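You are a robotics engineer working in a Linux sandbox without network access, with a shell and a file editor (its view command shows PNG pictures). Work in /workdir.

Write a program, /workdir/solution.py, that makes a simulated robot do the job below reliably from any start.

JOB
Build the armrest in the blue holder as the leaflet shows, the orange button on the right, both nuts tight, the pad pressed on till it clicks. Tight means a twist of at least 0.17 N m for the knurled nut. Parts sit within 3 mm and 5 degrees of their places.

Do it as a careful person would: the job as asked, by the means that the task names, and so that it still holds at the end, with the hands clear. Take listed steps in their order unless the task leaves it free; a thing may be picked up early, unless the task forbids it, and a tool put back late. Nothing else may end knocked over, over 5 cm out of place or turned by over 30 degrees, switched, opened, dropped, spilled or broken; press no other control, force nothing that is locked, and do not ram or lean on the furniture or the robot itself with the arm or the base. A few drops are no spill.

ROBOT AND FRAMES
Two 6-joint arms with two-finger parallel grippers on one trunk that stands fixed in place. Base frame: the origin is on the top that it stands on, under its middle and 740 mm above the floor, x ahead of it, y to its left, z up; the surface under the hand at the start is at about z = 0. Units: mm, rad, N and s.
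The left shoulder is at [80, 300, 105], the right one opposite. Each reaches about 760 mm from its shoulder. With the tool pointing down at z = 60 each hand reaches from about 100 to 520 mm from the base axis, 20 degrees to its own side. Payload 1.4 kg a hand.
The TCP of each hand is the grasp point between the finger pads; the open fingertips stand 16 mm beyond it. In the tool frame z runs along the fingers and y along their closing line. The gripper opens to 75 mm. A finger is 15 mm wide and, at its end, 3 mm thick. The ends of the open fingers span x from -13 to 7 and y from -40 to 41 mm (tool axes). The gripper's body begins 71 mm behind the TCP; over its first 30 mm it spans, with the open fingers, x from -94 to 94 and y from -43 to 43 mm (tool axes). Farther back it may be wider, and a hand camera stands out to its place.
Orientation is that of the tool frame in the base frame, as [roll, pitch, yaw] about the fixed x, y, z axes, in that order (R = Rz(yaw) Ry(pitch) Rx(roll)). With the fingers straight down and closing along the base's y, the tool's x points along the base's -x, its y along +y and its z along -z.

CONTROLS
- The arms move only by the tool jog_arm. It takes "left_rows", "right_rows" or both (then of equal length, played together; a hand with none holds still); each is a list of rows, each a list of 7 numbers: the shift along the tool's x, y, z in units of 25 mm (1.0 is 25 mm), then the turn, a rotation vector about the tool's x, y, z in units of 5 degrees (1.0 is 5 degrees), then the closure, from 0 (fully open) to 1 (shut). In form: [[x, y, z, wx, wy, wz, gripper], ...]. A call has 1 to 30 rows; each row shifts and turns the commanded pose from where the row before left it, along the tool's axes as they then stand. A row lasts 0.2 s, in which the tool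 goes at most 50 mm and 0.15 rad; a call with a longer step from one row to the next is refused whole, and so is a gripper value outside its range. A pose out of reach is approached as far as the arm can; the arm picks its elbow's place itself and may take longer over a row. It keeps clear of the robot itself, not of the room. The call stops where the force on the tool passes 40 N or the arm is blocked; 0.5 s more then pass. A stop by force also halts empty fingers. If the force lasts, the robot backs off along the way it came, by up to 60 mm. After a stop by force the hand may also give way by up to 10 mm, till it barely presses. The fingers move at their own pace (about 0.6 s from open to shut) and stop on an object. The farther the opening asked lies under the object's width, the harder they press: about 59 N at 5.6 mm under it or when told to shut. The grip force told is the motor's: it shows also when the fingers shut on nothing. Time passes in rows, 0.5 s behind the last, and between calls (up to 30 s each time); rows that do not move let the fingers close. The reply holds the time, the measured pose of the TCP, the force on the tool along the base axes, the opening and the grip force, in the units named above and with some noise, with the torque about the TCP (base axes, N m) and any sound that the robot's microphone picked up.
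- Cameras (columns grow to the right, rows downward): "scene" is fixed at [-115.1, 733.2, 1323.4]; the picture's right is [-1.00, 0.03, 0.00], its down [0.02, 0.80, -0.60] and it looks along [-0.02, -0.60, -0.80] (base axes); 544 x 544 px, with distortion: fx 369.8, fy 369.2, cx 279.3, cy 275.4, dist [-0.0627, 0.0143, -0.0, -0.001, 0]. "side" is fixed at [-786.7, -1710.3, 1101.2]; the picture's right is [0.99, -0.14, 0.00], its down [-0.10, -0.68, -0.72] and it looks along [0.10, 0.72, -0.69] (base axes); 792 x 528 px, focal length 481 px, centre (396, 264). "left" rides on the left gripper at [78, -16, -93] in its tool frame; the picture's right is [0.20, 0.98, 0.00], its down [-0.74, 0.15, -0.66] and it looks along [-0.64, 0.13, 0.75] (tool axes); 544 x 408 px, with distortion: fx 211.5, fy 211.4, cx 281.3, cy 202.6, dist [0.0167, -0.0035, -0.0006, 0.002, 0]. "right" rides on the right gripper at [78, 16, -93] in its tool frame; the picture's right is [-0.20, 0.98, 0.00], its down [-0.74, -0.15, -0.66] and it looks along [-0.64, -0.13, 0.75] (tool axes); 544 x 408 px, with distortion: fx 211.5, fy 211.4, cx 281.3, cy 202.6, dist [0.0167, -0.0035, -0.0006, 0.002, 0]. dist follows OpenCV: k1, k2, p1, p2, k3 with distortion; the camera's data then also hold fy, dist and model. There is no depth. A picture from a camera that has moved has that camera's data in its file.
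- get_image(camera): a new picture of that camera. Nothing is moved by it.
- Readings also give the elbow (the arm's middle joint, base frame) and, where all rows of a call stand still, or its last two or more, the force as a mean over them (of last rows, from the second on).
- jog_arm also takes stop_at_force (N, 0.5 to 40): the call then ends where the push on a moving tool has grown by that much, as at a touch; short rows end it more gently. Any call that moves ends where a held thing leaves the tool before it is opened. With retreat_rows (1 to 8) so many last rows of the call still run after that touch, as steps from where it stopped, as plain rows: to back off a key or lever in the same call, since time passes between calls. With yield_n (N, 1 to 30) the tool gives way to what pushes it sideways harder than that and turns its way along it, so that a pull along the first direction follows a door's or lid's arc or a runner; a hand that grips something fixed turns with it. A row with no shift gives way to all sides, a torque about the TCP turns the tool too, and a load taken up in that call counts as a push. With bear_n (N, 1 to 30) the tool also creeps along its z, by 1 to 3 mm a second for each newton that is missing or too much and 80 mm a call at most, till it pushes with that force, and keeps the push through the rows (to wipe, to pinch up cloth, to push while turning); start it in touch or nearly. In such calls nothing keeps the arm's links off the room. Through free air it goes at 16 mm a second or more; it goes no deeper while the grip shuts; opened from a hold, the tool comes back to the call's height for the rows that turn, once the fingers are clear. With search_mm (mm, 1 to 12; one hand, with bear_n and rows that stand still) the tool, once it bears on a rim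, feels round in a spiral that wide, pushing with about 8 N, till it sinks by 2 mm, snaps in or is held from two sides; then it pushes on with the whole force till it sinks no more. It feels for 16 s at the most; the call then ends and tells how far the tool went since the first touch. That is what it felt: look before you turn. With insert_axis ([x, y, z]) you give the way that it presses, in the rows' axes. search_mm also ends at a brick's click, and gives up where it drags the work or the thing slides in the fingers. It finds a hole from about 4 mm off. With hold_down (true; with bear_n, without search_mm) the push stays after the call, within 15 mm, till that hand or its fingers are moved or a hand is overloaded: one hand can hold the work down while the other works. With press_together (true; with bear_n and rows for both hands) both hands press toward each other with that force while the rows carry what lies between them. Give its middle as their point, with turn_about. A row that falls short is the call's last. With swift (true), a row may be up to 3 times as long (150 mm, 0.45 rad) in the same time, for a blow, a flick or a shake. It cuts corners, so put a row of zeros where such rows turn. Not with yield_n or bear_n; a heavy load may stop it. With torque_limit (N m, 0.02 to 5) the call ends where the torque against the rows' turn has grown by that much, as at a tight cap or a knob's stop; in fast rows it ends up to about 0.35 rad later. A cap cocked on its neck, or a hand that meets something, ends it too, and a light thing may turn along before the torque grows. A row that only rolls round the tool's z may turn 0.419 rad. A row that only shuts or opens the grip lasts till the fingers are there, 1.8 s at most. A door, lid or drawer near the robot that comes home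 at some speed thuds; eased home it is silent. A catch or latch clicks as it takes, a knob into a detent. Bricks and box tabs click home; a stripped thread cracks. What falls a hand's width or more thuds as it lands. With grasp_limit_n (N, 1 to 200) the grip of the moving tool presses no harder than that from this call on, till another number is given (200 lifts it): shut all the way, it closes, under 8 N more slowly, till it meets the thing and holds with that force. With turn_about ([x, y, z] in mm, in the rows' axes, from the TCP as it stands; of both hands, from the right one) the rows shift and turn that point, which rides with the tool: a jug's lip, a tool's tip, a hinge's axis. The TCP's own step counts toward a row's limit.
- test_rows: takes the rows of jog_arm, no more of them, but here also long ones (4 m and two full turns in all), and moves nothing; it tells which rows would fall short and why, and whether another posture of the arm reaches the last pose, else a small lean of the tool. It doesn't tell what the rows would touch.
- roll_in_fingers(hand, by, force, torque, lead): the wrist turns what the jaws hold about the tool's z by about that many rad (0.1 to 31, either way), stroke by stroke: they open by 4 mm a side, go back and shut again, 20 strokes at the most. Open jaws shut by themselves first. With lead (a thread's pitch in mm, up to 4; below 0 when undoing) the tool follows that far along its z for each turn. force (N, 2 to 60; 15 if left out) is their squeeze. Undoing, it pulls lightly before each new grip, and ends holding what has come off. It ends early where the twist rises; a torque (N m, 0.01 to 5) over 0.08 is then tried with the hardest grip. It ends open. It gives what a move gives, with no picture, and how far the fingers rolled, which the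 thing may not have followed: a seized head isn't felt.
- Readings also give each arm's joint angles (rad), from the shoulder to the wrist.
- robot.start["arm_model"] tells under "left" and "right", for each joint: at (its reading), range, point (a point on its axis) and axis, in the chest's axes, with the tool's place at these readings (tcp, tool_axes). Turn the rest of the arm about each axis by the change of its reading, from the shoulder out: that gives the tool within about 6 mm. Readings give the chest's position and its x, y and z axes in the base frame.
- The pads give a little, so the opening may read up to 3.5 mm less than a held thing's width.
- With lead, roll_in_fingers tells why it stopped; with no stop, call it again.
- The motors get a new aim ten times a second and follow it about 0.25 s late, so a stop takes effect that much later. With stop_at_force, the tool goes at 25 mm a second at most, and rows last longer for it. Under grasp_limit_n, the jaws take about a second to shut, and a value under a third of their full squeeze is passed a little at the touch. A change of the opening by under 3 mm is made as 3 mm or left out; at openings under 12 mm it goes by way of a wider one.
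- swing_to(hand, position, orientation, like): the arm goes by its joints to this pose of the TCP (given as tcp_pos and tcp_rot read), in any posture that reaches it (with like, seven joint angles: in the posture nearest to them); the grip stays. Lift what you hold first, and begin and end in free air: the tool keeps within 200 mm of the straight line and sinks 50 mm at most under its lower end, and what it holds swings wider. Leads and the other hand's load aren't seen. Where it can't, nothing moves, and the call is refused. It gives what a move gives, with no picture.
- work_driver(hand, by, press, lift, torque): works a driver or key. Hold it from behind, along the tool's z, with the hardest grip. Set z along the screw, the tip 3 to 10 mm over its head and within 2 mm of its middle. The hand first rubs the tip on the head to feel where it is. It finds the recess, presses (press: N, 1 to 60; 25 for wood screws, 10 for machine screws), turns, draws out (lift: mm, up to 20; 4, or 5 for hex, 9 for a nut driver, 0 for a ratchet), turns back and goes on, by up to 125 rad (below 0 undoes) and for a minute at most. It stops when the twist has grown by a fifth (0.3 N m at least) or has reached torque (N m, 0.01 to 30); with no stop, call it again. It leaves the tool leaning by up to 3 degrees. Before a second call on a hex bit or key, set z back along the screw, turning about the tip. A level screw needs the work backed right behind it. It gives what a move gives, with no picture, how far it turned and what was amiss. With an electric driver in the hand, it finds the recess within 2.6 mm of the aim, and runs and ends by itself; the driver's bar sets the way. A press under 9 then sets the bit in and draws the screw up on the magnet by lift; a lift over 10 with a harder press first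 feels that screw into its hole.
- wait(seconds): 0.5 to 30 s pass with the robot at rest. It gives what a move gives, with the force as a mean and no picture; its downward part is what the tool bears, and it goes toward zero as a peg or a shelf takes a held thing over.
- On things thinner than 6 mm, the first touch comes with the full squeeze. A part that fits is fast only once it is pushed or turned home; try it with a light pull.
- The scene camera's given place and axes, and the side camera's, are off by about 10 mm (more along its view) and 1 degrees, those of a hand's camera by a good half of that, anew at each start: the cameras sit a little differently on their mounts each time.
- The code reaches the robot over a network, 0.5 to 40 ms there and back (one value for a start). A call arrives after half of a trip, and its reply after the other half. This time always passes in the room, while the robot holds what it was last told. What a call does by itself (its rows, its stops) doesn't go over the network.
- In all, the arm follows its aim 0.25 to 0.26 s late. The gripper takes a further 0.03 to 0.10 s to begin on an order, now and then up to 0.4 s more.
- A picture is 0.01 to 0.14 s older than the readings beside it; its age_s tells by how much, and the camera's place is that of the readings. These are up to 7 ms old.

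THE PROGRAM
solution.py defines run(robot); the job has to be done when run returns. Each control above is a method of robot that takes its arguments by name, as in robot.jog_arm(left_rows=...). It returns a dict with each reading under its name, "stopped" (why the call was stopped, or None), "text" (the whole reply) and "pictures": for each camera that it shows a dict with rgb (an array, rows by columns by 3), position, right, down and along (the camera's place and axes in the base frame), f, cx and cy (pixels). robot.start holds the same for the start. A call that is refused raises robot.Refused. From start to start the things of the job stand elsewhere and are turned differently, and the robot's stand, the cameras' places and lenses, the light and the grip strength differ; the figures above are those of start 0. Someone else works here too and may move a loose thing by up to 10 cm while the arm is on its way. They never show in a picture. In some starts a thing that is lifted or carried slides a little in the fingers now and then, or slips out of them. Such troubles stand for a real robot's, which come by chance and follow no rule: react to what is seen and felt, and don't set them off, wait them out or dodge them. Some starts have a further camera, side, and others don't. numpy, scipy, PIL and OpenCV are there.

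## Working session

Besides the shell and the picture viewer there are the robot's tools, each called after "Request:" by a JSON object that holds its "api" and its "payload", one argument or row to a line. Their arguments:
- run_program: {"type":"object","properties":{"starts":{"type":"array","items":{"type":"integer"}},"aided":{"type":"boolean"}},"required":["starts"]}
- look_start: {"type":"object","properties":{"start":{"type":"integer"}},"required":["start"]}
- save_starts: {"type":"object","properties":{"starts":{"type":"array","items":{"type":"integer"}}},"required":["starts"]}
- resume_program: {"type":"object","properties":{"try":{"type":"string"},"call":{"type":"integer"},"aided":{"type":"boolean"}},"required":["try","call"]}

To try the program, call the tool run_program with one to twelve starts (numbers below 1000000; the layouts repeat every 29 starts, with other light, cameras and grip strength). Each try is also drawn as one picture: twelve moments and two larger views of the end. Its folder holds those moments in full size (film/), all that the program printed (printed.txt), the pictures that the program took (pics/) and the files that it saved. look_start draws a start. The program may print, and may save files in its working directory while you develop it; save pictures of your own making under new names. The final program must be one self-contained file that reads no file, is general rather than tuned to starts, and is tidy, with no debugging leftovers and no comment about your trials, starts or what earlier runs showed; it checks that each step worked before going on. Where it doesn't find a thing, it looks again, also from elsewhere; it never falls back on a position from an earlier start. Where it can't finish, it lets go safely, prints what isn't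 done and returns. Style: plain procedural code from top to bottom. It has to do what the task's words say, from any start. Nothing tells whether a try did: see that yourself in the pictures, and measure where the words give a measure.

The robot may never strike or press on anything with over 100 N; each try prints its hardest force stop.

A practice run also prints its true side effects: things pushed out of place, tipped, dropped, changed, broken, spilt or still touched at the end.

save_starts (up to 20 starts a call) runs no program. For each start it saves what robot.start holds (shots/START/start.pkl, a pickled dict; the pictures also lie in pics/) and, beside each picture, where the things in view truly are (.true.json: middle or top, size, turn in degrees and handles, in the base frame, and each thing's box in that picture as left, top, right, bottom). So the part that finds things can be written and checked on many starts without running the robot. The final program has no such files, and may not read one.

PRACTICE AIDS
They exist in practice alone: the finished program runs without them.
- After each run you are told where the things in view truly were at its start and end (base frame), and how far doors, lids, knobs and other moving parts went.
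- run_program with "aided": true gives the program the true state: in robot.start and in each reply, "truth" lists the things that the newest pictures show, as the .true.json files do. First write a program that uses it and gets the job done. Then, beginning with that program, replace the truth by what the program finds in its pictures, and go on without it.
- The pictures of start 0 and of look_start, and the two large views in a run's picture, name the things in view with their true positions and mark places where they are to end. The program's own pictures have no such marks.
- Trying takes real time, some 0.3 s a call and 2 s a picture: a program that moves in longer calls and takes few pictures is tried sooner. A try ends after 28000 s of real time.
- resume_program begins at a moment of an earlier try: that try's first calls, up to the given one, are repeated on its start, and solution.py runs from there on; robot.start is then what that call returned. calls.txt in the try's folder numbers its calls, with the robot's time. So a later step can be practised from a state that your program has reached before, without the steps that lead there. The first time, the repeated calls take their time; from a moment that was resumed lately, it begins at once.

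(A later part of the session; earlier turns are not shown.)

```bash
cd /workdir; cat src/h_steer.py src/h_z_look.py src/j_nuts.py
```

```text
# ---------------------------------------------------------------- fine moves

JOINT_SETS = np.array(list(itertools.product((0., 1.), repeat=6)))[1:]


def glide(hand, by, about_point=None, step=9., **options):
    """Shifts and turns the tool by a nudge about a point, on a straight line."""
    arm = state.arms[hand]
    pivot = frame(arm.pose[:3, 3] if about_point is None else about_point)
    count = int(max(norm(by[:3]) / step, norm(by[3:]) / .09)) + 1
    poses = [nudged(pivot, by * (i + 1) / count) @ inverse(pivot) @ arm.pose for i in range(count)]
    q = solve_joints(hand, np.array(poses))
    if joint_margin(hand, q).min() < .02:
        raise Trouble(f"the {hand} arm cannot reach that far")
    return drive(hand, motor_angles(hand, q, arm.way), **options)


def trim(hand, by, point, tolerance, **options):
    """Makes a small nudge with those joints alone that get nearest to it, since each one lands a little off."""
    arm = state.arms[hand]
    J, wanted = jacobian(hand, arm.q, point) / tolerance[:, None], by / tolerance
    chosen = J * JOINT_SETS[:, None]
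    across = chosen.transpose(0, 2, 1)
    moves = np.linalg.solve(across @ chosen + np.eye(6) * 150, (across @ wanted)[..., None])[..., 0]
    costs = ((wanted - moves @ J.T) ** 2).sum(1) + JOINT_SETS @ ((J * LANDING_SPREAD) ** 2).sum(0)
    move = moves[costs.argmin()]
    slack = (np.sign(move) - arm.way) * abs(np.sign(move)) * arm.errors[SLACK]
    return drive(hand, np.linspace(arm.motors, arm.motors + move - slack, int(min(norm(by[:3]) / 3, 3)) + 2)[1:], **options)


def steer(hand, goal, tolerance, tries=4):
    """Brings the tool to a pose close by, to within the tolerance (mm, rad) as far as the readings tell."""
    arm = state.arms[hand]
    for _ in range(tries):
        error = gap(arm.pose, goal)
        if (abs(error) < tolerance).all():
            return
        if glide(hand, error) if norm(error[:3]) > 7 else trim(hand, error, arm.pose[:3, 3], tolerance):
            raise Trouble(f"the {hand} hand met something")


def set_fingers(hand, opening, **options):
    """Opens or shuts the fingers; returns the width between them."""
    arm = state.arms[hand]
    arm.closure = float(np.clip(1 - opening / FULL_OPENING, 0, 1))
    play(hand, still(hand, 1), **options)
    return arm.opening


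def park(hand):
    """Takes the arm out of the way."""
    if abs(state.arms[hand].q - PARKED).max() > .15:
        travel(hand, PARKED)


# ---------------------------------------------------------------- looking

def virtual_shot(hand, q):
    """The picture, without its pixels, that the hand's camera would take from there."""
    arm = state.arms[hand]
    stance = SimpleNamespace(hand=hand, motors=motor_angles(hand, q), way=np.zeros(6), opening=arm.opening, burden=arm.burden,
                             drift=np.zeros(6))
    return place_shot(SimpleNamespace(hand=hand, stances={hand: stance, OTHER[hand]: stance_of(OTHER[hand])},
                                      lens=arm.lens, dist=arm.dist, size=arm.size))


def viewpoints(hand, targets, distances, wanted=200):
    """Random joint angles, clear of everything, from which the camera faces one of the targets; and its way to it."""
    arm, draw, count, found = state.arms[hand], state.rng.uniform, 2000, np.zeros((0, 9))
    for _ in range(wanted // 15):
        target = state.rng.choice(targets, count)
        R = pointing(np.arctan2(*(target - FOOT[hand]).T[1::-1]) + draw(-1.6, 1.6, count), draw(-10, 105, count) * DEG,
                     draw(-1.9, 1.9, count))
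        sight = unit(np.c_[draw(-.4, .4, count), draw(-.65, -.3, count), np.ones(count)]) @ arm.mount[:3, :3].T
        sight *= draw(*distances, (count, 1))
        q = solve_joints(hand, frame(target - (R @ (arm.mount[:3, 3] + sight)[..., None])[..., 0], R))
        able = np.flatnonzero(joint_margin(hand, q) > .05)[:250]
        able = able[travel_room(hand, q[able]) > 20]
        found = np.vstack([found, np.c_[q[able], (R[able] @ sight[able, :, None])[..., 0]]])
        if len(found) >= wanted:
            break
    return found[:wanted, :6], found[:wanted, 6:]


def look_over(hand, points, distances, count, subject=None):
    """Takes pictures from those viewpoints which together pin the points down best."""
    park(OTHER[hand])
    q = viewpoints(hand, points, distances, 150 + 50 * count)[0]
    blockers = [thing for thing in state.things.values() if thing is not subject]
    gains = np.zeros((len(q), len(points), 3, 3), np.float32)
    for i, shot in enumerate(virtual_shot(hand, joints) for joints in q):
        rays = shot.pose[:3, 3] - points
        weights = unhidden(shot, points, blockers) * unit(rays)[:, 2].clip(0) * (distances[1] / norm(rays)) ** 2
        gains[i] = (np.eye(3) - unit(rays)[:, None] * unit(rays)[..., None]) * weights[:, None, None]
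    known, chosen, shots = np.eye(3) * .3, [], []
    for _ in range(min(count, len(q))):
        worth = np.log(np.linalg.det(known + gains)).sum(1)
        worth[chosen] = -np.inf
        chosen.append(worth.argmax())
        known = known + gains[chosen[-1]]
    while chosen:
        nearest = chosen.pop(abs(q[chosen] - state.arms[hand].q).max(1).argmin())
        try:
            travel(hand, q[nearest])
        except Trouble:
            continue
        shots.append(take(hand))
    return shots


# ---------------------------------------------------------------- surveying the table

def spots_in(region, step):
    return np.array([(x, y, 10.) for x in np.arange(region[0][0] + step, region[0][1] - step, step)
                     for y in np.arange(region[1][0] + step, region[1][1] - step / 2, step)])


def calibrate(shots, ties, reaches=(10, 8, 6, 4, 3, 2, 2)):
    """Fits the arms' errors and the places of the things found so far to all the pictures."""
    things = [thing for thing in state.things.values() if thing.name not in ("leaflet", "wall")]
    for thing in things:
        stand(thing)
    fit(shots, things, [np.multiply(thing.spread, (10, 10, .45, 1, 1, 2)) for thing in things], reaches, ties=ties)
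    if "leaflet" in state.things:
        settle(shots, state.things["leaflet"])


def take_stock(shots):
    """Calibrates the arms and finds whatever is still missing, the large things first."""
    ties = common_features(shots)
    if "holder" not in state.things:
        fit(shots, [], [], (30, 30, 20, 20, 14, 10, 7, 5, 3, 2, 2), ties=ties)
    if "leaflet" not in state.things:
        find_leaflet(shots, ties)
    for names, least in ((("holder", "pad"), .3), (("column", "cover", "board", "stand", "bracket"), .33), (KINDS, .4)):
        for name in names:
            if name in state.missing and name != "leaflet":
                find(shots, name, least=least, sure=least + .25)
        calibrate(shots, ties)
        if "holder" in state.things and "leaflet" in state.things:
            along = turn(2, heading(state.things["holder"].pose))
            state.things["wall"] = new_thing("wall", frame(state.things["leaflet"].pose[:3, 3] + along @ (110, 0, 0), along))


def around(points, margin):
    """The region of the table that reaches that far beyond the points."""
    return np.clip(np.c_[points.min(0) - margin, points.max(0) + margin][:2], *np.array(WHOLE_TABLE).T[..., None])


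def look_round(region, distances, count):
    """Pictures of a region of the table, up to count from each hand that is near it."""
    spots, shots = spots_in(region, 50), []
    for hand in HANDS:
        own = spots[spots[:, 1] * MIRROR[hand] < 200]
        if len(own) > len(spots) / 3:
            shots += look_over(hand, own, distances, count)
    return shots


def survey():
    """Looks over the table until the holder and the large things are found, and calibrates the arms."""
    shots = []
    for hand in HANDS:
        play(hand, rows_for(hand, [state.arms[hand].motors - (0, .4, 0, 0, 0, 0)]))
    for distances, count in (((250, 520), 13), ((200, 400), 8), ((200, 400), 6)):
        shots += look_round(WHOLE_TABLE, distances, count)
        take_stock(shots)
        if all(SHAPES[KINDS[name]].reach < 40 for name in state.missing):
            break
    if "holder" in state.missing or "leaflet" in state.missing:
        raise Trouble("the holder and the leaflet are not both to be seen")
    holder = state.things["holder"]
    for hand in HANDS:
        shots += look_over(hand, carry(holder.pose, holder.shape.outline), (120, 240), 4, holder)
    calibrate(shots, common_features(shots), (6, 4, 3, 2, 2))
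    note(state.reading)
    for name in list(state.missing):
        if not find(shots, name) and name in ("board", "stand"):
            del state.missing[name]


def seek(name):
    """Looks for a missing part, first round where it was last, then all over the table."""
    last = state.missing[name]
    rounds = [(WHOLE_TABLE, (200, 400), 10), (WHOLE_TABLE, (150, 330), 13)]
    for region, distances, count in rounds if last is None else [(around(last, 150), (170, 320), count) for count in (5, 8)] + rounds:
        if find(look_round(region, distances, count), name, region):
            return
    raise Trouble(f"the {name} is nowhere to be seen")


def find_hole(shots, column):
    """Turns the column's model end for end if the hole for the button shows better on the other side."""
    adjust(shots, column)
    poses, shown = (column.pose, half_turned(column.shape, column.pose)), []
    for pose in poses:
        column.pose = pose
        shown.append(support(shots, column, holes_only=True)[0])
    print("  holes", np.array(shown))
    column.pose = poses[int(shown[1] > shown[0] + .15)]


def inspect(name):
    """Makes sure from close by where a loose part is and how it rests."""
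    thing = state.things[name]
    shape, outline = thing.shape, carry(thing.pose, thing.shape.outline)
    hand = min(HANDS, key=lambda hand: abs(norm(outline.mean(0) - FOOT[hand]) - 250))
    shots = look_over(hand, outline, (125 + shape.reach / 2, 180 + shape.reach), 3, thing)
    settle(shots, thing)
    if shape.spins == ROUND or thing.support < .62:
        forget(thing, outline)
        if not find(shots, name, around(outline, 20), least=.52, sure=1):
            raise Trouble(f"the {name} is not where it was")
    thing = state.things[name]
    print("  inspect", name, hand, len(shots), carry(thing.pose, shape.middle), round(np.arccos(thing.pose[2, 2]) / DEG), thing.spread is LOOSE, round(thing.support, 2))
    if name == "column":
        find_hole(shots, thing)


# ---------------------------------------------------------------- tightening a nut

PITCH, THREAD_LENGTH, NUT_OPENING = 1., 6., 34.
FIRM_TWIST = .27


def plan_strokes(nut):
    """The hand and the hold, and the headings between which it can turn the nut farthest in one stroke."""
    headings, best = -np.arange(72) * 5 * DEG, SimpleNamespace(sweep=30 * DEG, hand=None)
    lowest = carry(state.things["cover"].pose, (0, 0, 27))[2]
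    for hand, lean in itertools.product(HANDS, (38, 45, 52, 60)):
        R = pointing(0, lean * DEG)
        hold = frame(9 * UP - R @ (-1, 0, 11.5), R)
        tools = frame(nut.pose[:3, 3] + UP * (lowest - nut.pose[2, 3]), turn(2, headings)) @ hold
        path = ((0, 0), (0, THREAD_LENGTH), (25, THREAD_LENGTH))
        able = awkwardness(hand, tools, path, NUT_OPENING, standing(nut)) < RISKY
        runs = np.argmin([np.roll(able, -i) for i in range(60)], 0)
        sweep = (runs.max() - 1) * 5 * DEG
        if sweep > best.sweep + 3 * DEG:
            best = SimpleNamespace(hand=hand, hold=hold, first=headings[runs.argmax()], sweep=sweep)
    if best.hand is None:
        raise Trouble("no hand can turn the nut")
    return best


def stroke(plan, centre, first, last, sink=0.):
    """Turns the hand about the nut between two shares of its sweep; returns the twist that the motors feel."""
    shares = np.linspace(first, last, int(abs(last - first) * plan.sweep / .12) + 2)[1:]
    places = centre - sink * UP * np.linspace(0, 1, len(shares) + 1)[1:, None]
    q = solve_joints(plan.hand, frame(places, turn(2, plan.first - shares * plan.sweep)) @ plan.hold)
    if joint_margin(plan.hand, q).min() < 0 or drive(plan.hand, motor_angles(plan.hand, q), free=last < first):
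        raise Trouble("the hand was stopped while turning the nut")
    return state.reading[plan.hand + "_ft_torque"][2]


def tighten(nut):
    """Runs the nut down its stud stroke by stroke until it resists firmly."""
    plan = plan_strokes(nut)
    hand, arm = plan.hand, state.arms[plan.hand]
    start = frame(R=turn(2, plan.first)) @ plan.hold
    park(OTHER[hand])
    arm.closure = 1 - NUT_OPENING / FULL_OPENING
    travel(hand, solve_joints(hand, backed(shifted(start, nut.pose[:3, 3]), 25)))
    shot = take(hand)
    fit_at_assembly([shot], nut, (.7, .7, .5, .5, .5, .1), fresh=True)
    centre, turns, twists, near_end = as_reached(shot, nut.pose)[:3, 3], 0., [], False
    for _ in range(int(10 * 2 * np.pi / plan.sweep)):
        steer(hand, shifted(start, centre), GRIP_TOLERANCE * 1.2)
        if not 18.5 < set_fingers(hand, 0) < 24:
            back_off(hand, NUT_OPENING, 25)
            raise Trouble("the nut is not between the fingers")
        sink = PITCH * plan.sweep / (2 * np.pi) * (turns < THREAD_LENGTH / PITCH)
        shares = np.linspace(0, 1, 8 if near_end else 2)
        firm = False
        for first, last in zip(shares, shares[1:]):
            twists.append(stroke(plan, centre, first, last, sink + (turns < .7)))
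            extra = twists[-1] - np.median(twists[:8])
            firm = near_end and extra > FIRM_TWIST
            if firm:
                break
        across = arm.pose[:3, 1] * (1, 1, 0)
        centre = centre - sink * UP + .5 * across * ((carry(arm.pose @ inverse(plan.hold), np.zeros(3)) - centre) @ across)
        turns += last * plan.sweep / (2 * np.pi)
        near_end = extra > .09 or turns > THREAD_LENGTH / PITCH + .3
        print("  stroke", round(turns, 2), twists[-1], arm.opening, centre, state.robot.n)
        set_fingers(hand, NUT_OPENING)
        if firm:
            break
        stroke(plan, centre, 1, 0)
    back_off(hand, NUT_OPENING, 25)
    nut.pose = shifted(nut.pose, -UP * min(turns * PITCH, THREAD_LENGTH))
    if not firm:
        raise Trouble("the nut does not get tight")
```

```bash
cd /workdir; cat src/i_handle.py
```

```text
# ---------------------------------------------------------------- watching

IN_HAND, SLIP = (2.5, 1.5, 2.5, 2.5, 4, 2.5), (6, .3, 6, .5, 6, .5)
ON_SEAT, NEW_STANCE, SAME_STANCE = (.5, .5, .2, .2, .2, .4), (3, .45), (1.2, .25)
BETWEEN_PADS = np.array([0., 0., 5.])


def assembly():
    """The holder and the parts that have been fitted, the last one first."""
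    return [state.things[name] for name in ["holder", *state.fitted][::-1]]


def share_seen(shot, thing, point, radius):
    """The share of the thing's edges round about a point that the camera sees."""
    weights = thing.shape.length / (1 + (norm(carry(pose_in(shot, thing), thing.shape.at) - point) / radius) ** 4)
    return weights[visible_edges(shot, thing)[0]].sum() / weights.sum()


def take_post(hand, base, joint, tool_poses, first_eye):
    """Puts this hand where its camera sees the joint from another side than the first eye does.

    It keeps clear of the other hand at those poses.
    """
    worker = state.arms[OTHER[hand]]
    thing, first_sight = worker.load, unit(joint - first_eye)
    centres, radii = arm_balls(worker.hand, solve_joints(worker.hand, np.array(tool_poses)), FULL_OPENING)
    swept = np.column_stack([centres[:, 1::2].reshape(-1, 3), np.tile(radii[1::2], len(centres))])
    outline = carry(np.array(tool_poses) @ thing.pose, thing.shape.outline).reshape(-1, 3)
    swept = np.vstack([swept[np.isfinite(swept[:, 0])], np.c_[outline, np.full(len(outline), 12)]])
    for distances in ((130, 220), (190, 300), (280, 420)):
        q, sights = viewpoints(hand, joint[None], distances, 300)
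        clear = room_between(*arm_balls(hand, q, state.arms[hand].opening), swept) > 20
        q, sights = q[clear], sights[clear]
        sideways = np.cross(unit(sights), first_sight)
        worth = (norm(sideways) + 2 * abs(sideways[:, 2])) * norm(sights[:, :2]) / norm(sights) ** 2
        ranked = []
        for i in np.argsort(-worth)[:30]:
            shot = virtual_shot(hand, q[i])
            seen = [share_seen(shot, part, joint, 10 + thing.shape.reach / 2) for part in (thing, base)]
            ranked.append((worth[i] * np.prod(seen), i))
        for merit, i in sorted(ranked, reverse=True)[:3]:
            try:
                if merit > 0:
                    return travel(hand, q[i])
            except Trouble:
                continue
    return None


def fit_at_assembly(shots, thing, spread, fresh):
    """Fits a thing, and the cameras' places, to pictures that show it near the assembly."""
    built = [part for part in assembly() if part is not thing]
    for shot in shots if fresh else ():
        align(shot, built)
    fit(shots, [thing, *built], [spread] + [ON_SEAT] * len(built), (7, 6, 5, 4, 3, 2, 2) if fresh else (5, 3, 2, 2),
        NEW_STANCE if fresh else SAME_STANCE, blind=.3)


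def as_reached(shot, pose):
    """A pose that the picture shows, in terms of the joint readings of the arm that took it."""
    stance = shot.stances[shot.hand]
    return linkage(shot.hand, stance.q)[2] @ inverse(stance.pose) @ pose


# ---------------------------------------------------------------- picking up and setting down

GRIP_TOLERANCE = np.array([1.5, 1.5, 1.2, .03, .03, .03])


def back_off(hand, opening, by=BACK_OFF):
    """Opens the fingers and draws them back."""
    arm = state.arms[hand]
    set_fingers(hand, opening)
    while by > 5 and joint_margin(hand, solve_joints(hand, backed(arm.pose, by))) < .03:
        by -= 8
    glide(hand, gap(arm.pose, backed(arm.pose, by)), step=14)


def unload(hand):
    """Counts the hand as empty; returns what it held."""
    arm = state.arms[hand]
    thing, arm.load, arm.burden = arm.load, None, np.zeros(4)
    thing.pose, thing.hand = arm.pose @ thing.pose, None
    return thing


def check_grip(hand):
    """Gives the held thing up for lost if the fingers have shut."""
    arm = state.arms[hand]
    if arm.opening < arm.grip * .4:
        thing = unload(hand)
        forget(thing, [thing.origin, thing.pose[:3, 3]])
        raise Trouble(f"the {thing.name} has slipped out of the fingers")


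def pick_up(thing, move):
    """Grips the thing as planned and lifts it."""
    hand, arm = move.hand, state.arms[move.hand]
    park(OTHER[hand])
    hold, expected = move.hold, thing.pose
    arm.closure = 1 - opening_for(move.width) / FULL_OPENING
    travel(hand, solve_joints(hand, backed(thing.pose @ hold)))
    for stand_off in (12, 0):
        shot = take(hand)
        recover([shot], thing, thing.spread, (3, 3, 1.5, .3, .3, 1), [thing.pose], .55)
        shown, length = support([shot], thing)
        print("  pick", thing.name, np.array((shown, length)), gap(expected, thing.pose) / (1, 1, 1, DEG, DEG, DEG), state.robot.n)
        if shown < (.4 if thing.shape.coiled else .48) and length > 30:
            thing.pose = expected
            raise Trouble(f"the {thing.name} is not where it was")
        thing.pose, arm.stance.drift = as_reached(shot, thing.pose), np.zeros(6)
        steer(hand, backed(thing.pose @ hold, stand_off), GRIP_TOLERANCE * (1 + stand_off / 6))
    arm.grip = set_fingers(hand, 0)
    print("  width", arm.grip, gap(arm.pose, thing.pose @ hold))
    if not max(move.width - 4.5, 2) < arm.grip < move.width + 2:
        back_off(hand, max(opening_for(move.width), min(arm.grip + 8, FULL_OPENING)))
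        raise Trouble(f"the {thing.name} is not between the fingers")
    thing.origin, held = thing.pose[:3, 3], inverse(arm.pose) @ thing.pose
    thing.pose = shifted(inverse(hold), (held @ hold)[:3, 3] * (1, 0, 1))
    thing.hand, arm.load = hand, thing
    arm.burden = thing.shape.mass * np.r_[carry(thing.pose, thing.shape.centre), 1]
    arm.lag[-1], arm.lag_doubt[-1], arm.lag_doubt[:, -1], arm.lag_doubt[-1, -1] = 1, 0, 0, LAG_SPREAD[-1] ** 2
    glide(hand, np.r_[0, 0, 36, 0, 0, 0.])
    look_at_load(hand)


def look_at_load(hand, shots=None):
    """Measures, by default with the hand's own camera, how the held thing sits in the fingers; returns how far it has slid."""
    check_grip(hand)
    arm = state.arms[hand]
    thing, before = arm.load, arm.load.pose
    swings = np.array((0, 0, 14, -14, 28, -28, 42, -42, 56, -56, 70, -70, 84, -84)) * DEG
    guesses = frame(BETWEEN_PADS, turn(1, swings)) @ frame(-BETWEEN_PADS) @ before
    recover(shots or [take(hand)], thing, IN_HAND, SLIP, [] if thing.shape.coiled else guesses, .72)
    arm.burden = thing.shape.mass * np.r_[carry(thing.pose, thing.shape.centre), 1]
    print("  in hand", round(thing.support, 2), gap(before, thing.pose) / (1, 1, 1, DEG, DEG, DEG), state.robot.n)
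    return norm(carry(thing.pose, thing.shape.corners) - carry(before, thing.shape.corners)).max()


def let_go(hand):
    """Opens the fingers round the held thing and draws them back."""
    arm = state.arms[hand]
    check_grip(hand)
    arm.burden = np.zeros(4)
    drive(hand, arm.motors[None])
    unload(hand)
    back_off(hand, opening_for(arm.grip + 1))


def costs_at(hand, goals, rise):
    """How awkward it is to lower the held thing by rise onto each of the goals and to let go of it there."""
    arm = state.arms[hand]
    return awkwardness(hand, goals @ inverse(arm.load.pose), ((0, 0), (BACK_OFF, 0), (0, rise)), arm.opening + 8, standing())


def aim_for(hand, goal, rise):
    """Of the like poses of the held thing at the goal, the one that suits the arm best."""
    thing = state.arms[hand].load
    goals = spun(thing.shape, goal)
    costs, tools = costs_at(hand, goals, rise), goals @ inverse(thing.pose)
    margins = joint_margin(hand, solve_joints(hand, along_path(tools, ((0, 0), (0, rise))))).min(0)
    if margins.max() < .02:
        raise Trouble(f"the {thing.name} is held in a way that does not suit its place")
    return goals[costs.argmin() if np.isfinite(costs.min()) else margins.argmax()]


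def hover(hand, goal, rise, more=(0,)):
    """Carries the held thing to rise above the goal, or more if it can; returns the like of the goal that it is over."""
    thing = state.arms[hand].load
    for _ in range(4):
        goal = aim_for(hand, goal, rise)
        q = solve_joints(hand, shifted(goal, UP * np.add(rise, more)[:, None]) @ inverse(thing.pose))
        travel(hand, q[joint_margin(hand, q) > .02][0])
        if look_at_load(hand) < 8:
            return goal
    raise Trouble(f"the {thing.name} keeps sliding in the fingers")


def set_on_table(hand, spot):
    """Lowers the held thing until the table bears it and lets go."""
    arm = state.arms[hand]
    park(OTHER[hand])
    thing, spot = arm.load, hover(hand, spot, 25)
    steer(hand, shifted(spot, UP * 5) @ inverse(thing.pose), GRIP_TOLERANCE * 1.5)
    glide(hand, gap(arm.pose, shifted(spot, UP * -3) @ inverse(thing.pose)), step=4, free=False)
    print("  on table", gap(arm.pose @ thing.pose, spot))
    let_go(hand)
    thing.pose, thing.spread = shifted(spot, (thing.pose - spot)[:3, 3] * (1, 1, 0)), ON_TABLE


def lift_clear(hand):
    """Lifts the held thing off whatever it is on."""
    arm, rises = state.arms[hand], np.arange(0., 140, 5)
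    look_at_load(hand)
    tools = shifted(arm.pose, UP * rises[:, None])
    room = room_to(standing(), carry(tools @ arm.load.pose, arm.load.shape.outline), 0.).min(-1)
    room[joint_margin(hand, solve_joints(hand, tools)) < .03] = -np.inf
    if room[0] < 8 and np.isfinite(room.max()):
        glide(hand, np.r_[UP * rises[room.clip(None, 8).argmax()], 0, 0, 0], free=False)


def put_down(hand):
    """Sets the held thing on a free part of the table; if the grip allows no better, aslant, to settle by itself."""
    thing = state.arms[hand].load
    lift_clear(hand)
    for slant in (0, 20, 40, 70):
        spots = free_spots(thing, 200, range(len(thing.shape.rests)))
        axes = turn(2, state.rng.uniform(0, 2 * np.pi, len(spots)))
        spots = frame(spots[:, :3, 3], axes @ turn(0, slant * DEG) @ axes.transpose(0, 2, 1) @ spots[:, :3, :3])
        spots = shifted(spots, -UP * carry(spots, thing.shape.corners)[..., 2:].min(1))
        costs = costs_at(hand, spun(thing.shape, spots), 25).min(-1) - 4 * spots[:, 2, 2]
        if costs.min() < RISKY / 2:
            set_on_table(hand, spots[costs.argmin()])
            return slant and forget(thing, [thing.pose[:3, 3]])
    raise Trouble(f"there is no place to put the {thing.name} down")


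# ---------------------------------------------------------------- guiding a part onto its seat

def worst_support(shots, things):
    """The support for the things in that picture which shows enough of them and bears them out least."""
    shown, lengths = np.array([[support([shot], thing) for thing in things] for shot in shots]).T
    return ((shown * lengths).sum(0) / (lengths.sum(0) + 1e-6))[lengths.sum(0) > 40].min(initial=1.)


def locate(hand, shots, fresh):
    """Finds where the held thing is against the assembly, in pictures of which the first is the hand's own."""
    thing, stance, best = state.arms[hand].load, shots[0].stances[hand], (-1,)
    for attempt in range(3):
        if attempt == 2 and not thing.shape.coiled:
            look_at_load(hand, shots)
        for shot in shots[1:] if attempt == 2 else ():
            align(shot, [thing], 11)
        fit_at_assembly([place_shot(shot) for shot in shots], thing, np.multiply(IN_HAND, .5), fresh or attempt)
        merit = min(worst_support(shots, [thing]) + .3 * thing.shape.coiled, worst_support(shots, assembly()) + .05)
        if merit - .04 * attempt > best[0]:
            best = merit - .04 * attempt, thing.pose, stance.drift
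        _, thing.pose, stance.drift = best
        if best[0] > .64:
            break
    return pose_in(place_shot(shots[0]), thing)


def bring_over(hand, base, step):
    """Takes the held thing to just above the base and posts the other hand to watch; returns the seat on the base."""
    arm, watcher = state.arms[hand], OTHER[hand]
    low = hover(hand, shifted(base.pose @ step.seat, UP * step.stop), step.entry + 7 - step.stop, (25, 15, 5, 0))
    seat, tool = shifted(low, -UP * step.stop), low @ inverse(arm.load.pose)
    height, joint = (arm.pose @ arm.load.pose - seat)[2, 3], seat[:3, 3] + UP * step.entry
    steer(hand, shifted(tool, UP * (min(step.entry + 12, height) - step.stop)), GRIP_TOLERANCE * 3)
    seat, shots = inverse(base.pose) @ seat, [take(hand)]
    for _ in range(1 if support(shots, base)[1] > 80 else 2):
        take_post(watcher, base, joint, [arm.pose, tool, backed(tool)], shots[-1].pose[:3, 3])
        shots.append(take(watcher))
    return seat, shots


def measure(hand, base, seat, first_shots=None):
    """Looks with both cameras; returns the nudge that would seat the held thing, and where that thing is."""
    check_grip(hand)
    thing, shots = state.arms[hand].load, first_shots or [take(hand), take(OTHER[hand])]
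    now = locate(hand, shots, fresh=bool(first_shots))
    error = gap(now, base.pose @ seat)
    print("  guide", thing.name, (error / (1, 1, 1, DEG, DEG, DEG)).round(1), [[float(round(support([s], t)[0], 2)) for s in shots] for t in (thing, base)], state.robot.n)
    if norm(error[:2]) > 30 or norm(error[3:5]) > 14 * DEG:
        raise Trouble(f"the {thing.name} has slid in the fingers")
    return error, now[:3, 3]


def enter(hand, base, seat, step, shots):
    """Lines the held thing up above the point where it meets the base, and lowers it a little beyond that point."""
    shape = state.arms[hand].load.shape
    tolerance = np.array([step.play, step.play, 2.5, .02, .02, .1 if shape.spins == ROUND else step.play / shape.reach])
    for attempt in range(12):
        error, point = measure(hand, base, shifted(seat, (step.ahead, 0, 0)), None if attempt else shots)
        high = -error[2] > step.entry + 7
        ready = attempt and not high and (abs(error / tolerance)[[0, 1, 3, 4, 5]] < 1 + attempt / 8).all()
        error[2] += max(step.entry - 7, step.stop) if ready else step.entry + 3.5
        tolerance[2] = 1.2 if high else 2.5
        if trim(hand, error, point, tolerance, free=not ready and error[2] < 2.5):
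            break
        if ready:
            return
    raise Trouble(f"the {step.name} cannot be lined up")


def lower(hand, base, seat, step):
    """Lowers the held thing along its guide as long as it follows; returns whether it got down, and its height."""
    lowest, eased = np.inf, False
    for _ in range(10):
        error, point = measure(hand, base, seat)
        height, aside = -error[2], norm(error[:2])
        stalled, inside = height > lowest - .5, height < step.entry - 2.5
        if aside < 6.5 and height < step.stop + (min(4, step.entry / 3) if stalled else 1.2):
            return True, height
        if aside > (2 + step.play + (step.entry - height) / 30 if inside else 1.5 * step.play) or stalled and not inside:
            break
        askew = inside and norm(error[3:5]) > .025 and not eased
        down = 0 if askew else min(height - step.stop + 3, 8 + (step.entry - height) * .6 if inside else 4)
        lowest, eased = min(lowest, height), askew
        if glide(hand, np.r_[error[:2], -down, error[3:]], point, step=5, free=False):
            raise Trouble(f"the {step.name} was stopped on its way down")
    return False, height


def slide_on(hand, base, seat, step, shots):
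    """Lines the held thing up and lowers it as far as the step says, backing up where it meets the rim."""
    for attempt in range(3):
        enter(hand, base, seat, step, None if attempt else shots)
        down, height = lower(hand, base, seat, step)
        if down:
            return
        glide(hand, np.r_[UP * (step.entry + 4 - height), 0, 0, 0], free=False)
    raise Trouble(f"the {step.name} does not go onto the {step.base}")


def guide_on(hand, step):
    """Guides the held thing onto its base and lets go; after a failure the other hand watches from elsewhere."""
    base = state.things[step.base]
    for tries_left in (2, 1, 0):
        seat, shots = bring_over(hand, base, step)
        try:
            slide_on(hand, base, seat, step, shots)
            return let_go(hand)
        except Trouble as trouble:
            if not (tries_left and state.arms[hand].load):
                raise
            print(f"Trying again: {trouble}.")
            lift_clear(hand)
            park(OTHER[hand])
```

```bash
cd /workdir; cat src/k_job.py; cat dev/x_job.py; cat dev/spy.py; cat dev/lib.py
```

```text
# ---------------------------------------------------------------- pressing a part home

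FINGERTIP, PRESS_OPENING = np.array([5., 0., 15.6]), 8.


def press(thing, point, forces):
    """Presses down on a point of the thing with the fingertips, ever harder until it clicks; returns whether it did."""
    leans, yaws = (angles.ravel() * DEG for angles in np.meshgrid((25, 32, 40, 50, 60), np.arange(0, 360, 10)))
    R = pointing(yaws, leans)
    tools = frame(carry(thing.pose, point) - R @ FINGERTIP, R)
    costs = np.array([awkwardness(hand, tools, ((0, 4), (0, 16)), PRESS_OPENING, standing(thing)) + leans for hand in HANDS])
    if not np.isfinite(costs.min()):
        raise Trouble(f"no hand can press on the {thing.name}")
    side, best = np.unravel_index(costs.argmin(), costs.shape)
    hand, tool, clicks = HANDS[side], tools[best], state.clicks
    park(OTHER[hand])
    set_fingers(hand, PRESS_OPENING)
    travel(hand, solve_joints(hand, shifted(tool, UP * 15)))
    steer(hand, shifted(tool, UP * 3), GRIP_TOLERANCE)
    low, tip, pushing = motor_angles(hand, solve_joints(hand, shifted(tool, UP * -2))), carry(tool, FINGERTIP), 0
    for force in (0, *forces):
        stopped = drive(hand, np.array([low] * 3), free=False, forces=np.linspace(-UP * pushing, -UP * force, 4)[1:], at=tip)
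        pushing = 0 if stopped else force
        print("  press", force, state.reading[hand + "_ft_force"], gap(tool, state.arms[hand].pose)[:3], state.clicks - clicks)
        if stopped or state.clicks > clicks:
            break
    if pushing:
        drive(hand, np.array([low] * 4), free=False, forces=np.linspace(-UP * pushing, 0, 5)[1:], at=tip)
    glide(hand, gap(state.arms[hand].pose, shifted(tool, UP * 15)))
    return state.clicks > clicks


# ---------------------------------------------------------------- the job

def step(name, base, place, turned, entry, play, stop, ahead=0):
    """A part's seat on its base. The two meet entry mm above the seat, with that much play; the hand lets go at stop.

    Where the base is open to the front, the part enters it that far ahead.
    """
    return SimpleNamespace(name=name, base=base, seat=frame(place, turn(2, turned * DEG)), entry=entry, play=play, stop=stop,
                           ahead=ahead)


STEPS = {step.name: step for step in (
    step("bracket", "holder", (0, 0, 11.7), 0, entry=31, play=1.1, stop=0, ahead=1.5),
    step("sleeve", "bracket", (0, 0, 48), -90, entry=117, play=1., stop=28),
    step("column", "bracket", (0, 0, 88), -90, entry=77, play=1., stop=41),
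    step("button", "column", (BUTTON_X, 0, 79), 0, entry=22, play=1.5, stop=3),
    step("spring", "button", (0, 0, 30), 0, entry=7.2, play=1., stop=1.5),
    step("cover", "column", (0, 0, 99), 0, entry=36, play=.9, stop=0),
    step("first nut", "column", (STUD_X, 0, 130), 0, entry=5, play=.7, stop=0),
    step("second nut", "column", (-STUD_X, 0, 130), 0, entry=5, play=.7, stop=0),
    step("pad", "cover", (0, 0, 22.7), 0, entry=14.3, play=1., stop=1))}


def seat_of(name):
    """Where the part is to go."""
    step = STEPS[name]
    return (seat_of(step.base) if step.base in STEPS and step.base not in state.fitted else state.things[step.base].pose) @ step.seat


def approach_of(name):
    """Where the hand lets go of a part, and from how far above it comes."""
    step = STEPS[name]
    return shifted(seat_of(name), UP * step.stop), step.entry + 12 - step.stop


def scene_at(name):
    """The other things as they will stand when this part's turn comes."""
    due = [earlier for earlier in list(STEPS)[:list(STEPS).index(name)] if earlier not in state.fitted]
    return [new_thing(thing.name, seat_of(thing.name)) if thing.name in due else thing for thing in standing(state.things[name])]


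def take_up(name, aside):
    """Picks a loose part up; returns the hand if the grip suits the seat, or else sets the part down elsewhere."""
    thing = state.things[name]
    move = plan_move(thing, *approach_of(name), scene_at(name) if aside else [])
    print("move", name, move.hand, round(move.cost, 1), move.width, None if move.goal is None else move.goal[:3, 3], move.hold[2, :3])
    pick_up(thing, move)
    if move.goal is None:
        return move.hand
    return set_on_table(move.hand, move.goal)


def risk_of(thing, things):
    """The cost of the easiest grip on a loose part, where it stands or at its seat, whichever is worse."""
    choices, (goal, rise) = grips(thing.shape), approach_of(thing.name)
    return max(hold_costs(thing.shape, choices, thing.pose, things).min(), hold_costs(thing.shape, choices, goal, things, rise).min())


def in_the_way(name):
    """The name of a loose part that has to be moved first, since it hinders this one or would be shut in later."""
    thing = state.things[name]
    loose = [other for other in standing(thing) if other.name in STEPS and other.name not in state.fitted]
    path = shifted(seat_of(name), UP * np.linspace(0, STEPS[name].entry + 12, 4)[:, None])
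    hindered = risk_of(thing, standing(thing)) > RISKY
    for other in loose:
        choices = grips(other.shape)
        now, later = (hold_costs(other.shape, choices, other.pose, things).min() for things in (standing(other), scene_at(other.name)))
        if np.isfinite(now) and (room_to([other], carry(path, thing.shape.outline), 0., -np.inf).min() < 12 or later > now + RISKY
                                 or hindered and risk_of(thing, standing(thing, other)) < RISKY):
            return other.name
    return None


def pin_is_covered(shots):
    """Whether the button's pin looks much paler than its head, as it does with the spring round it."""
    button, redness = state.things["button"], []
    for points in (circle(0, 0, 34.5, 3), circle(0, 0, 27, 25)):
        views = [(shot, *project(shot, carry(button.pose, points))) for shot in shots]
        redness.append(np.median(np.concatenate([sample(colours_of(shot), pixels[None])[0, seen, 1] for shot, pixels, seen in views])))
    print("  pin", redness)
    return redness[0] < .6 * redness[1]


def is_seated(step, released):
    """Looks whether a part that was let go of in that pose has come to rest on its seat."""
    base, seats = state.things[step.base], spun(SHAPES[KINDS[step.name]], seat_of(step.name))
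    seat = inverse(base.pose) @ seats[(seats[:, :3, 0] @ released[:3, 0]).argmax()]
    thing = new_thing(step.name, base.pose @ seat)
    remember(thing)
    for hand in (None, *sorted(HANDS, key=lambda hand: norm(base.pose[:3, 3] - FOOT[hand]))):
        thing.pose = base.pose @ seat
        shots = look_over(hand, carry(thing.pose, thing.shape.outline), (120, 220), 3, thing) if hand else [take(h) for h in HANDS]
        fit_at_assembly(shots, thing, (2, 2, 4, 1, 1, 1), fresh=True)
        off, (shown, length) = gap(base.pose @ step.seat, thing.pose)[:3], support(shots, thing)
        print("  seated", step.name, off, np.array((shown, length)))
        if length > 3 * thing.shape.reach and norm(off) < 3 and (pin_is_covered(shots) if thing.shape.coiled else shown > .52):
            thing.pose = base.pose @ seat
            return True
    forget(thing, [thing.pose[:3, 3]])
    return False


def fit_part(step):
    """Puts a part on its seat; after a mishap it is put down or sought, and taken anew."""
    for _ in range(14):
        hand = None
        for name in list(state.missing):
            seek(name)
        try:
            inspect(step.name)
            obstacle = in_the_way(step.name)
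            if obstacle:
                inspect(obstacle)
            hand = take_up(obstacle or step.name, aside=bool(obstacle))
            if hand:
                thing = state.arms[hand].load
                checkpoint(step.name + "_held")
                guide_on(hand, step)
        except Trouble as trouble:
            print(f"Trying again: {trouble}.")
            empty_hands()
        if hand and norm((thing.pose - seat_of(step.name))[:2, 3]) < 25 and is_seated(step, thing.pose):
            return state.fitted.append(step.name)
    raise Trouble(f"the {step.name} could not be fitted")


def empty_hands():
    """Puts down whatever a hand holds."""
    for hand in HANDS * 4:
        try:
            if state.arms[hand].load:
                put_down(hand)
        except Trouble as trouble:
            print(f"Trying again: {trouble}.")
    if any(arm.load for arm in state.arms.values()):
        raise Trouble("a part cannot be put down")


def press_pad():
    for x in (0, 60, -60, 0):
        if press(state.things["pad"], (x, 0, 31), (12, 19, 25, 30, 35, 40)):
            return
    raise Trouble("the pad does not click")


def run(robot):
    connect(robot)
    to_do = list(STEPS)
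    try:
        survey()
        for step in STEPS.values():
            fit_part(step)
            if KINDS[step.name] == "nut":
                tighten(state.things[step.name])
            if step.name == "pad":
                press_pad()
            to_do.remove(step.name)
    except Trouble as trouble:
        print(f"Stopped because {trouble}. Not done: {', '.join(to_do)}.")
        empty_hands()
    for hand in HANDS:
        park(hand)
def save_shots(shots, name='shots.pkl'):
    pickle.dump((freeze(), [{k: v for k, v in vars(s).items() if k not in ('tones', 'maps')} for s in shots]), open(name, 'wb'))
def report(name, found, _r=report):
    if 'holder' in state.things and state.robot.n > 60: _r(name, found)
_find = find
def find(shots, name, region=WHOLE_TABLE, **kw):
    if state.robot.n > 60: save_shots(shots, f'find_{state.robot.n}_{name[:3]}.pkl')
    return _find(shots, name, region, **kw)
_stock = take_stock
def take_stock(shots):
    save_shots(shots); _stock(shots)
    print(' '.join(f"{n[:3]} {support(shots, x)[0]:.2f}" + ('L' if x.spread is LOOSE else '') + (f' t{np.arccos(x.pose[2,2])/DEG:.0f}' if x.pose[2, 2] < .99 else '') + ';' for n, x in state.things.items() if n != 'wall'), 'MISSING', list(state.missing))
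def run(robot):
    import resource, sys, re
    out, sys.stdout = sys.stdout, open('log.txt', 'w', buffering=1)
    try:
        if RESUME:
            state.robot = Spy(robot); state.robot.n = thaw(RESUME); note(robot.start)
        else:
            connect(Spy(robot)); state.done = []; survey(); checkpoint('survey')
        for step in STEPS.values():
            if step.name in state.done: continue
            if globals().get('UNTIL') == step.name: return
            held = [h for h in HANDS if state.arms[h].load]
            if held:
                thing = state.arms[held[0]].load; guide_on(held[0], step)
                if is_seated(step, thing.pose): state.fitted.append(step.name)
            if step.name not in state.fitted:
                fit_part(step)
                if KINDS[step.name] in ('nut', 'pad'): checkpoint(step.name + '_loose')
            if KINDS[step.name] == "nut": tighten(state.things[step.name])
            if step.name == "pad": press_pad()
            state.done.append(step.name); checkpoint(step.name)
        for hand in HANDS: park(hand)
        print('ALL DONE')
    except Exception: traceback.print_exc(file=__import__('sys').stdout)
    finally:
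        dump(); sys.stdout = out; L = open('log.txt').read().split('\n')
        print(' / '.join(l.strip().replace('Trying again: the ', '')[:70] for l in L if re.match(r'Trying|   STOP|   SOUND|   SHORT|REFUSED|ALL|.*(Error|Trouble)', l))[-700:])
        print('done', len(state.done), 'calls', state.robot.n, 'cpu', round(time.process_time()), 'MB', resource.getrusage(resource.RUSAGE_SELF).ru_maxrss // 1024)
import base64, zlib, traceback
class Spy:
    """counts and logs the calls"""
    def __init__(s, robot, n=0): s.r, s.n, s.start, s.Refused = robot, n, robot.start, robot.Refused
    def __getattr__(s, name):
        def call(**kw):
            try: r = getattr(s.r, name)(**kw)
            except s.r.Refused as e:
                print('REFUSED', name, e); raise
            s.n += 1
            if name != 'get_image':
                if r.get('stopped'): print('   STOP', s.n, r['stopped'])
                if 'out of reach' in r['text']: print('   SHORT', s.n, r['text'][r['text'].find('out of reach'):].split('\n')[0])
                for l in r['text'].split('\n'):
                    if 'leant' in l: print('   SOUND', s.n, l)
                i = r['text'].find('heard:')
                if i >= 0: print('   SOUND', s.n, r['text'][i:i + 100].split('\n')[0])
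            LOG.append(dict(n=s.n, name=name, kw=kw, r={k: v for k, v in r.items() if k != 'pictures'}))
            return r
        return call
def freeze():
    things = {k: {**vars(t), 'shape': [n for n, s in SHAPES.items() if s is t.shape][0]} for k, t in state.things.items()}
    arms = {h: {**vars(a), 'load': a.load and a.load.name, 'stance': None} for h, a in state.arms.items()}
    extra = {k: v for k, v in vars(state).items() if k not in ('robot', 'things', 'arms', 'shots', 'reading')}
    return pickle.dumps((getattr(state.robot, 'n', 0), things, arms, extra))
def thaw(blob):
    n, things, arms, extra = pickle.loads(blob)
    state.things = {k: SimpleNamespace(**{**t, 'shape': SHAPES[t['shape']]}) for k, t in things.items()}
    state.arms = {h: SimpleNamespace(**{'visited': [PARKED], 'stops': [], **a, 'load': a['load'] and state.things[a['load']]}) for h, a in arms.items()}
    vars(state).update(extra)
    return n
def checkpoint(name):
    open(f'ck_{name.replace(" ", "_")}.pkl', 'wb').write(freeze()); print('== checkpoint', name, 'call', state.robot.n, 't', state.reading['t'], 'cpu', round(time.process_time()))
_take, _fit = take, fit
def take(hand):
    s = _take(hand); s.n = getattr(state.robot, 'n', 0); return s
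FITS = []
def fit(shots, things, spreads, *a, **kw):
    if a: kw["reaches"] = a[0]
    rec = None
    if len(shots) <= 2 and kw.get('drift') != (.01, .01):
        rec = dict(state=freeze(), shots=pickle.dumps([{k: v for k, v in vars(s).items() if k not in ('rgb', 'tones', 'colours', 'maps')} for s in shots]), things=[getattr(t, 'name', '') for t in things], spreads=spreads, kw={k: v for k, v in kw.items() if k != 'others'}, n=getattr(shots[-1], 'n', 0))
    out = _fit(shots, things, spreads, **kw)
    if rec: rec['after'] = [t.pose for t in things]; rec['drift'] = {h: s.drift for h, s in shots[-1].stances.items()}; FITS.append(rec)
    return out
LAGS = []
_learn = learn_lag
def learn_lag(hand, command, ways, moved):
    a = state.arms[hand]; LAGS.append(dict(hand=hand, command=command, ways=ways, moved=moved, motors=a.motors, burden=a.burden, load=a.load and a.load.name, lag=a.lag, n=state.robot.n))
    _learn(hand, command, ways, moved)
def dump(): pickle.dump((LOG, FITS), open('log.pkl', 'wb')); pickle.dump(LAGS, open('lags.pkl', 'wb'))
import pickle, time
LOG = []
ERR0 = {'left': np.r_[np.array([1.67, .39, -.05, -2.55, .54, -.88]) * DEG, USUAL_ERRORS[6:18], -4.37, -.46, -6.56, np.array([.07, -.15, .22]) * DEG, -3.42, -.78, 2.03, -.06 * DEG, -.78 * DEG, 0],
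        'right': np.r_[np.array([-2.04, .04, .25, 2.27, -2.17, -.28]) * DEG, USUAL_ERRORS[6:18], -3.95, -2.48, 2.3, np.array([-.2, -.41, -.03]) * DEG, 1.92, -1.98, -2.8, -.12 * DEG, -.59 * DEG, 0]}
TRUE0 = inverse(frame((.3, -1.63, 0), turn(2, 1.406 * DEG)))
NAMES = {'arm bracket': 'bracket', 'guide sleeve': 'sleeve', 'arm column': 'column', 'height button': 'button', 'button spring': 'spring', 'head cover': 'cover',
         'knurled nut': 'nut', 'arm pad': 'pad', 'column stand': 'stand', 'fittings board': 'board', 'leaflet': 'leaflet'}
np.set_printoptions(precision=2, suppress=True, linewidth=170)
def truth_things(truth):
    out = {}
    if isinstance(truth, dict): truth = truth['things']
    for t in truth:
        k = NAMES[t['name']]; sh = SHAPES[k]
        R = turn(2, (t['yaw'] + (90 if k == 'bracket' else 0)) * DEG)
        name = k if k != 'nut' or 'nut' not in out else 'nut2'
        out[name] = SimpleNamespace(name=name, shape=sh, pose=frame(np.array(t['centre']) - R @ sh.middle, R), hand=None)
    return out
def dump(): pickle.dump(LOG, open('log.pkl', 'wb'))
def load_shots(L):
    """shots from a log of pictures with readings"""
    out = []; rb = state.robot
    for x in L:
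        if x['kind'] != 'pic': continue
        note(x['rd'])
        for h in HANDS: state.arms[h].way = x['way'][h]
        state.robot = SimpleNamespace(get_image=lambda camera: {'pictures': {camera: x['pic']}})
        out.append(take(x['c'])); out[-1].what = x.get('what')
    state.robot = rb
    return out
def draw(shot, things, s=2, others=None, crop=None):
    im = cv2.resize((255 * (shot.rgb[:FREE_ROWS + 10, :, ::-1] / 255.) ** .8).astype(np.uint8), None, fx=s, fy=s, interpolation=cv2.INTER_CUBIC)
    for t in things:
        idx, o = visible_edges(shot, t)
        if not len(idx): continue
        m = match_edges(shot, t, idx, 2)
        for p, off, bel in zip(m.pixels, m.offset, m.belief):
            col = (0, 255, 0) if abs(off) < .7 and bel > .4 else (255, 120, 0) if bel <= .4 else (0, 0, 255)
            cv2.circle(im, tuple(((p + .5) * s * 16 - 8).round().astype(int)), 14, col, -1, cv2.LINE_AA, 4)
    if crop is not None:
        c = (project(shot, crop[0][None])[0][0] + .5) * s
        im = cv2.getRectSubPix(im, (int(crop[1] * s), int(crop[2] * s)), tuple(c.round()))
    return im[::-1, ::-1].copy()

def report(name, found):
    txt = ''
    for x in found[:3]:
        txt += f" | {carry(x.pose, x.shape.middle).round().astype(int)} y{heading(x.pose)/DEG:.0f} t{np.arccos(min(x.pose[2,2],1))/DEG:.0f}{'L' * (x.spread is LOOSE)} c{x.colour:.2f} s{x.support:.2f} m{x.merit:.2f}"
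    print(f'  {name:10s} {time.process_time():.0f}', txt)
```

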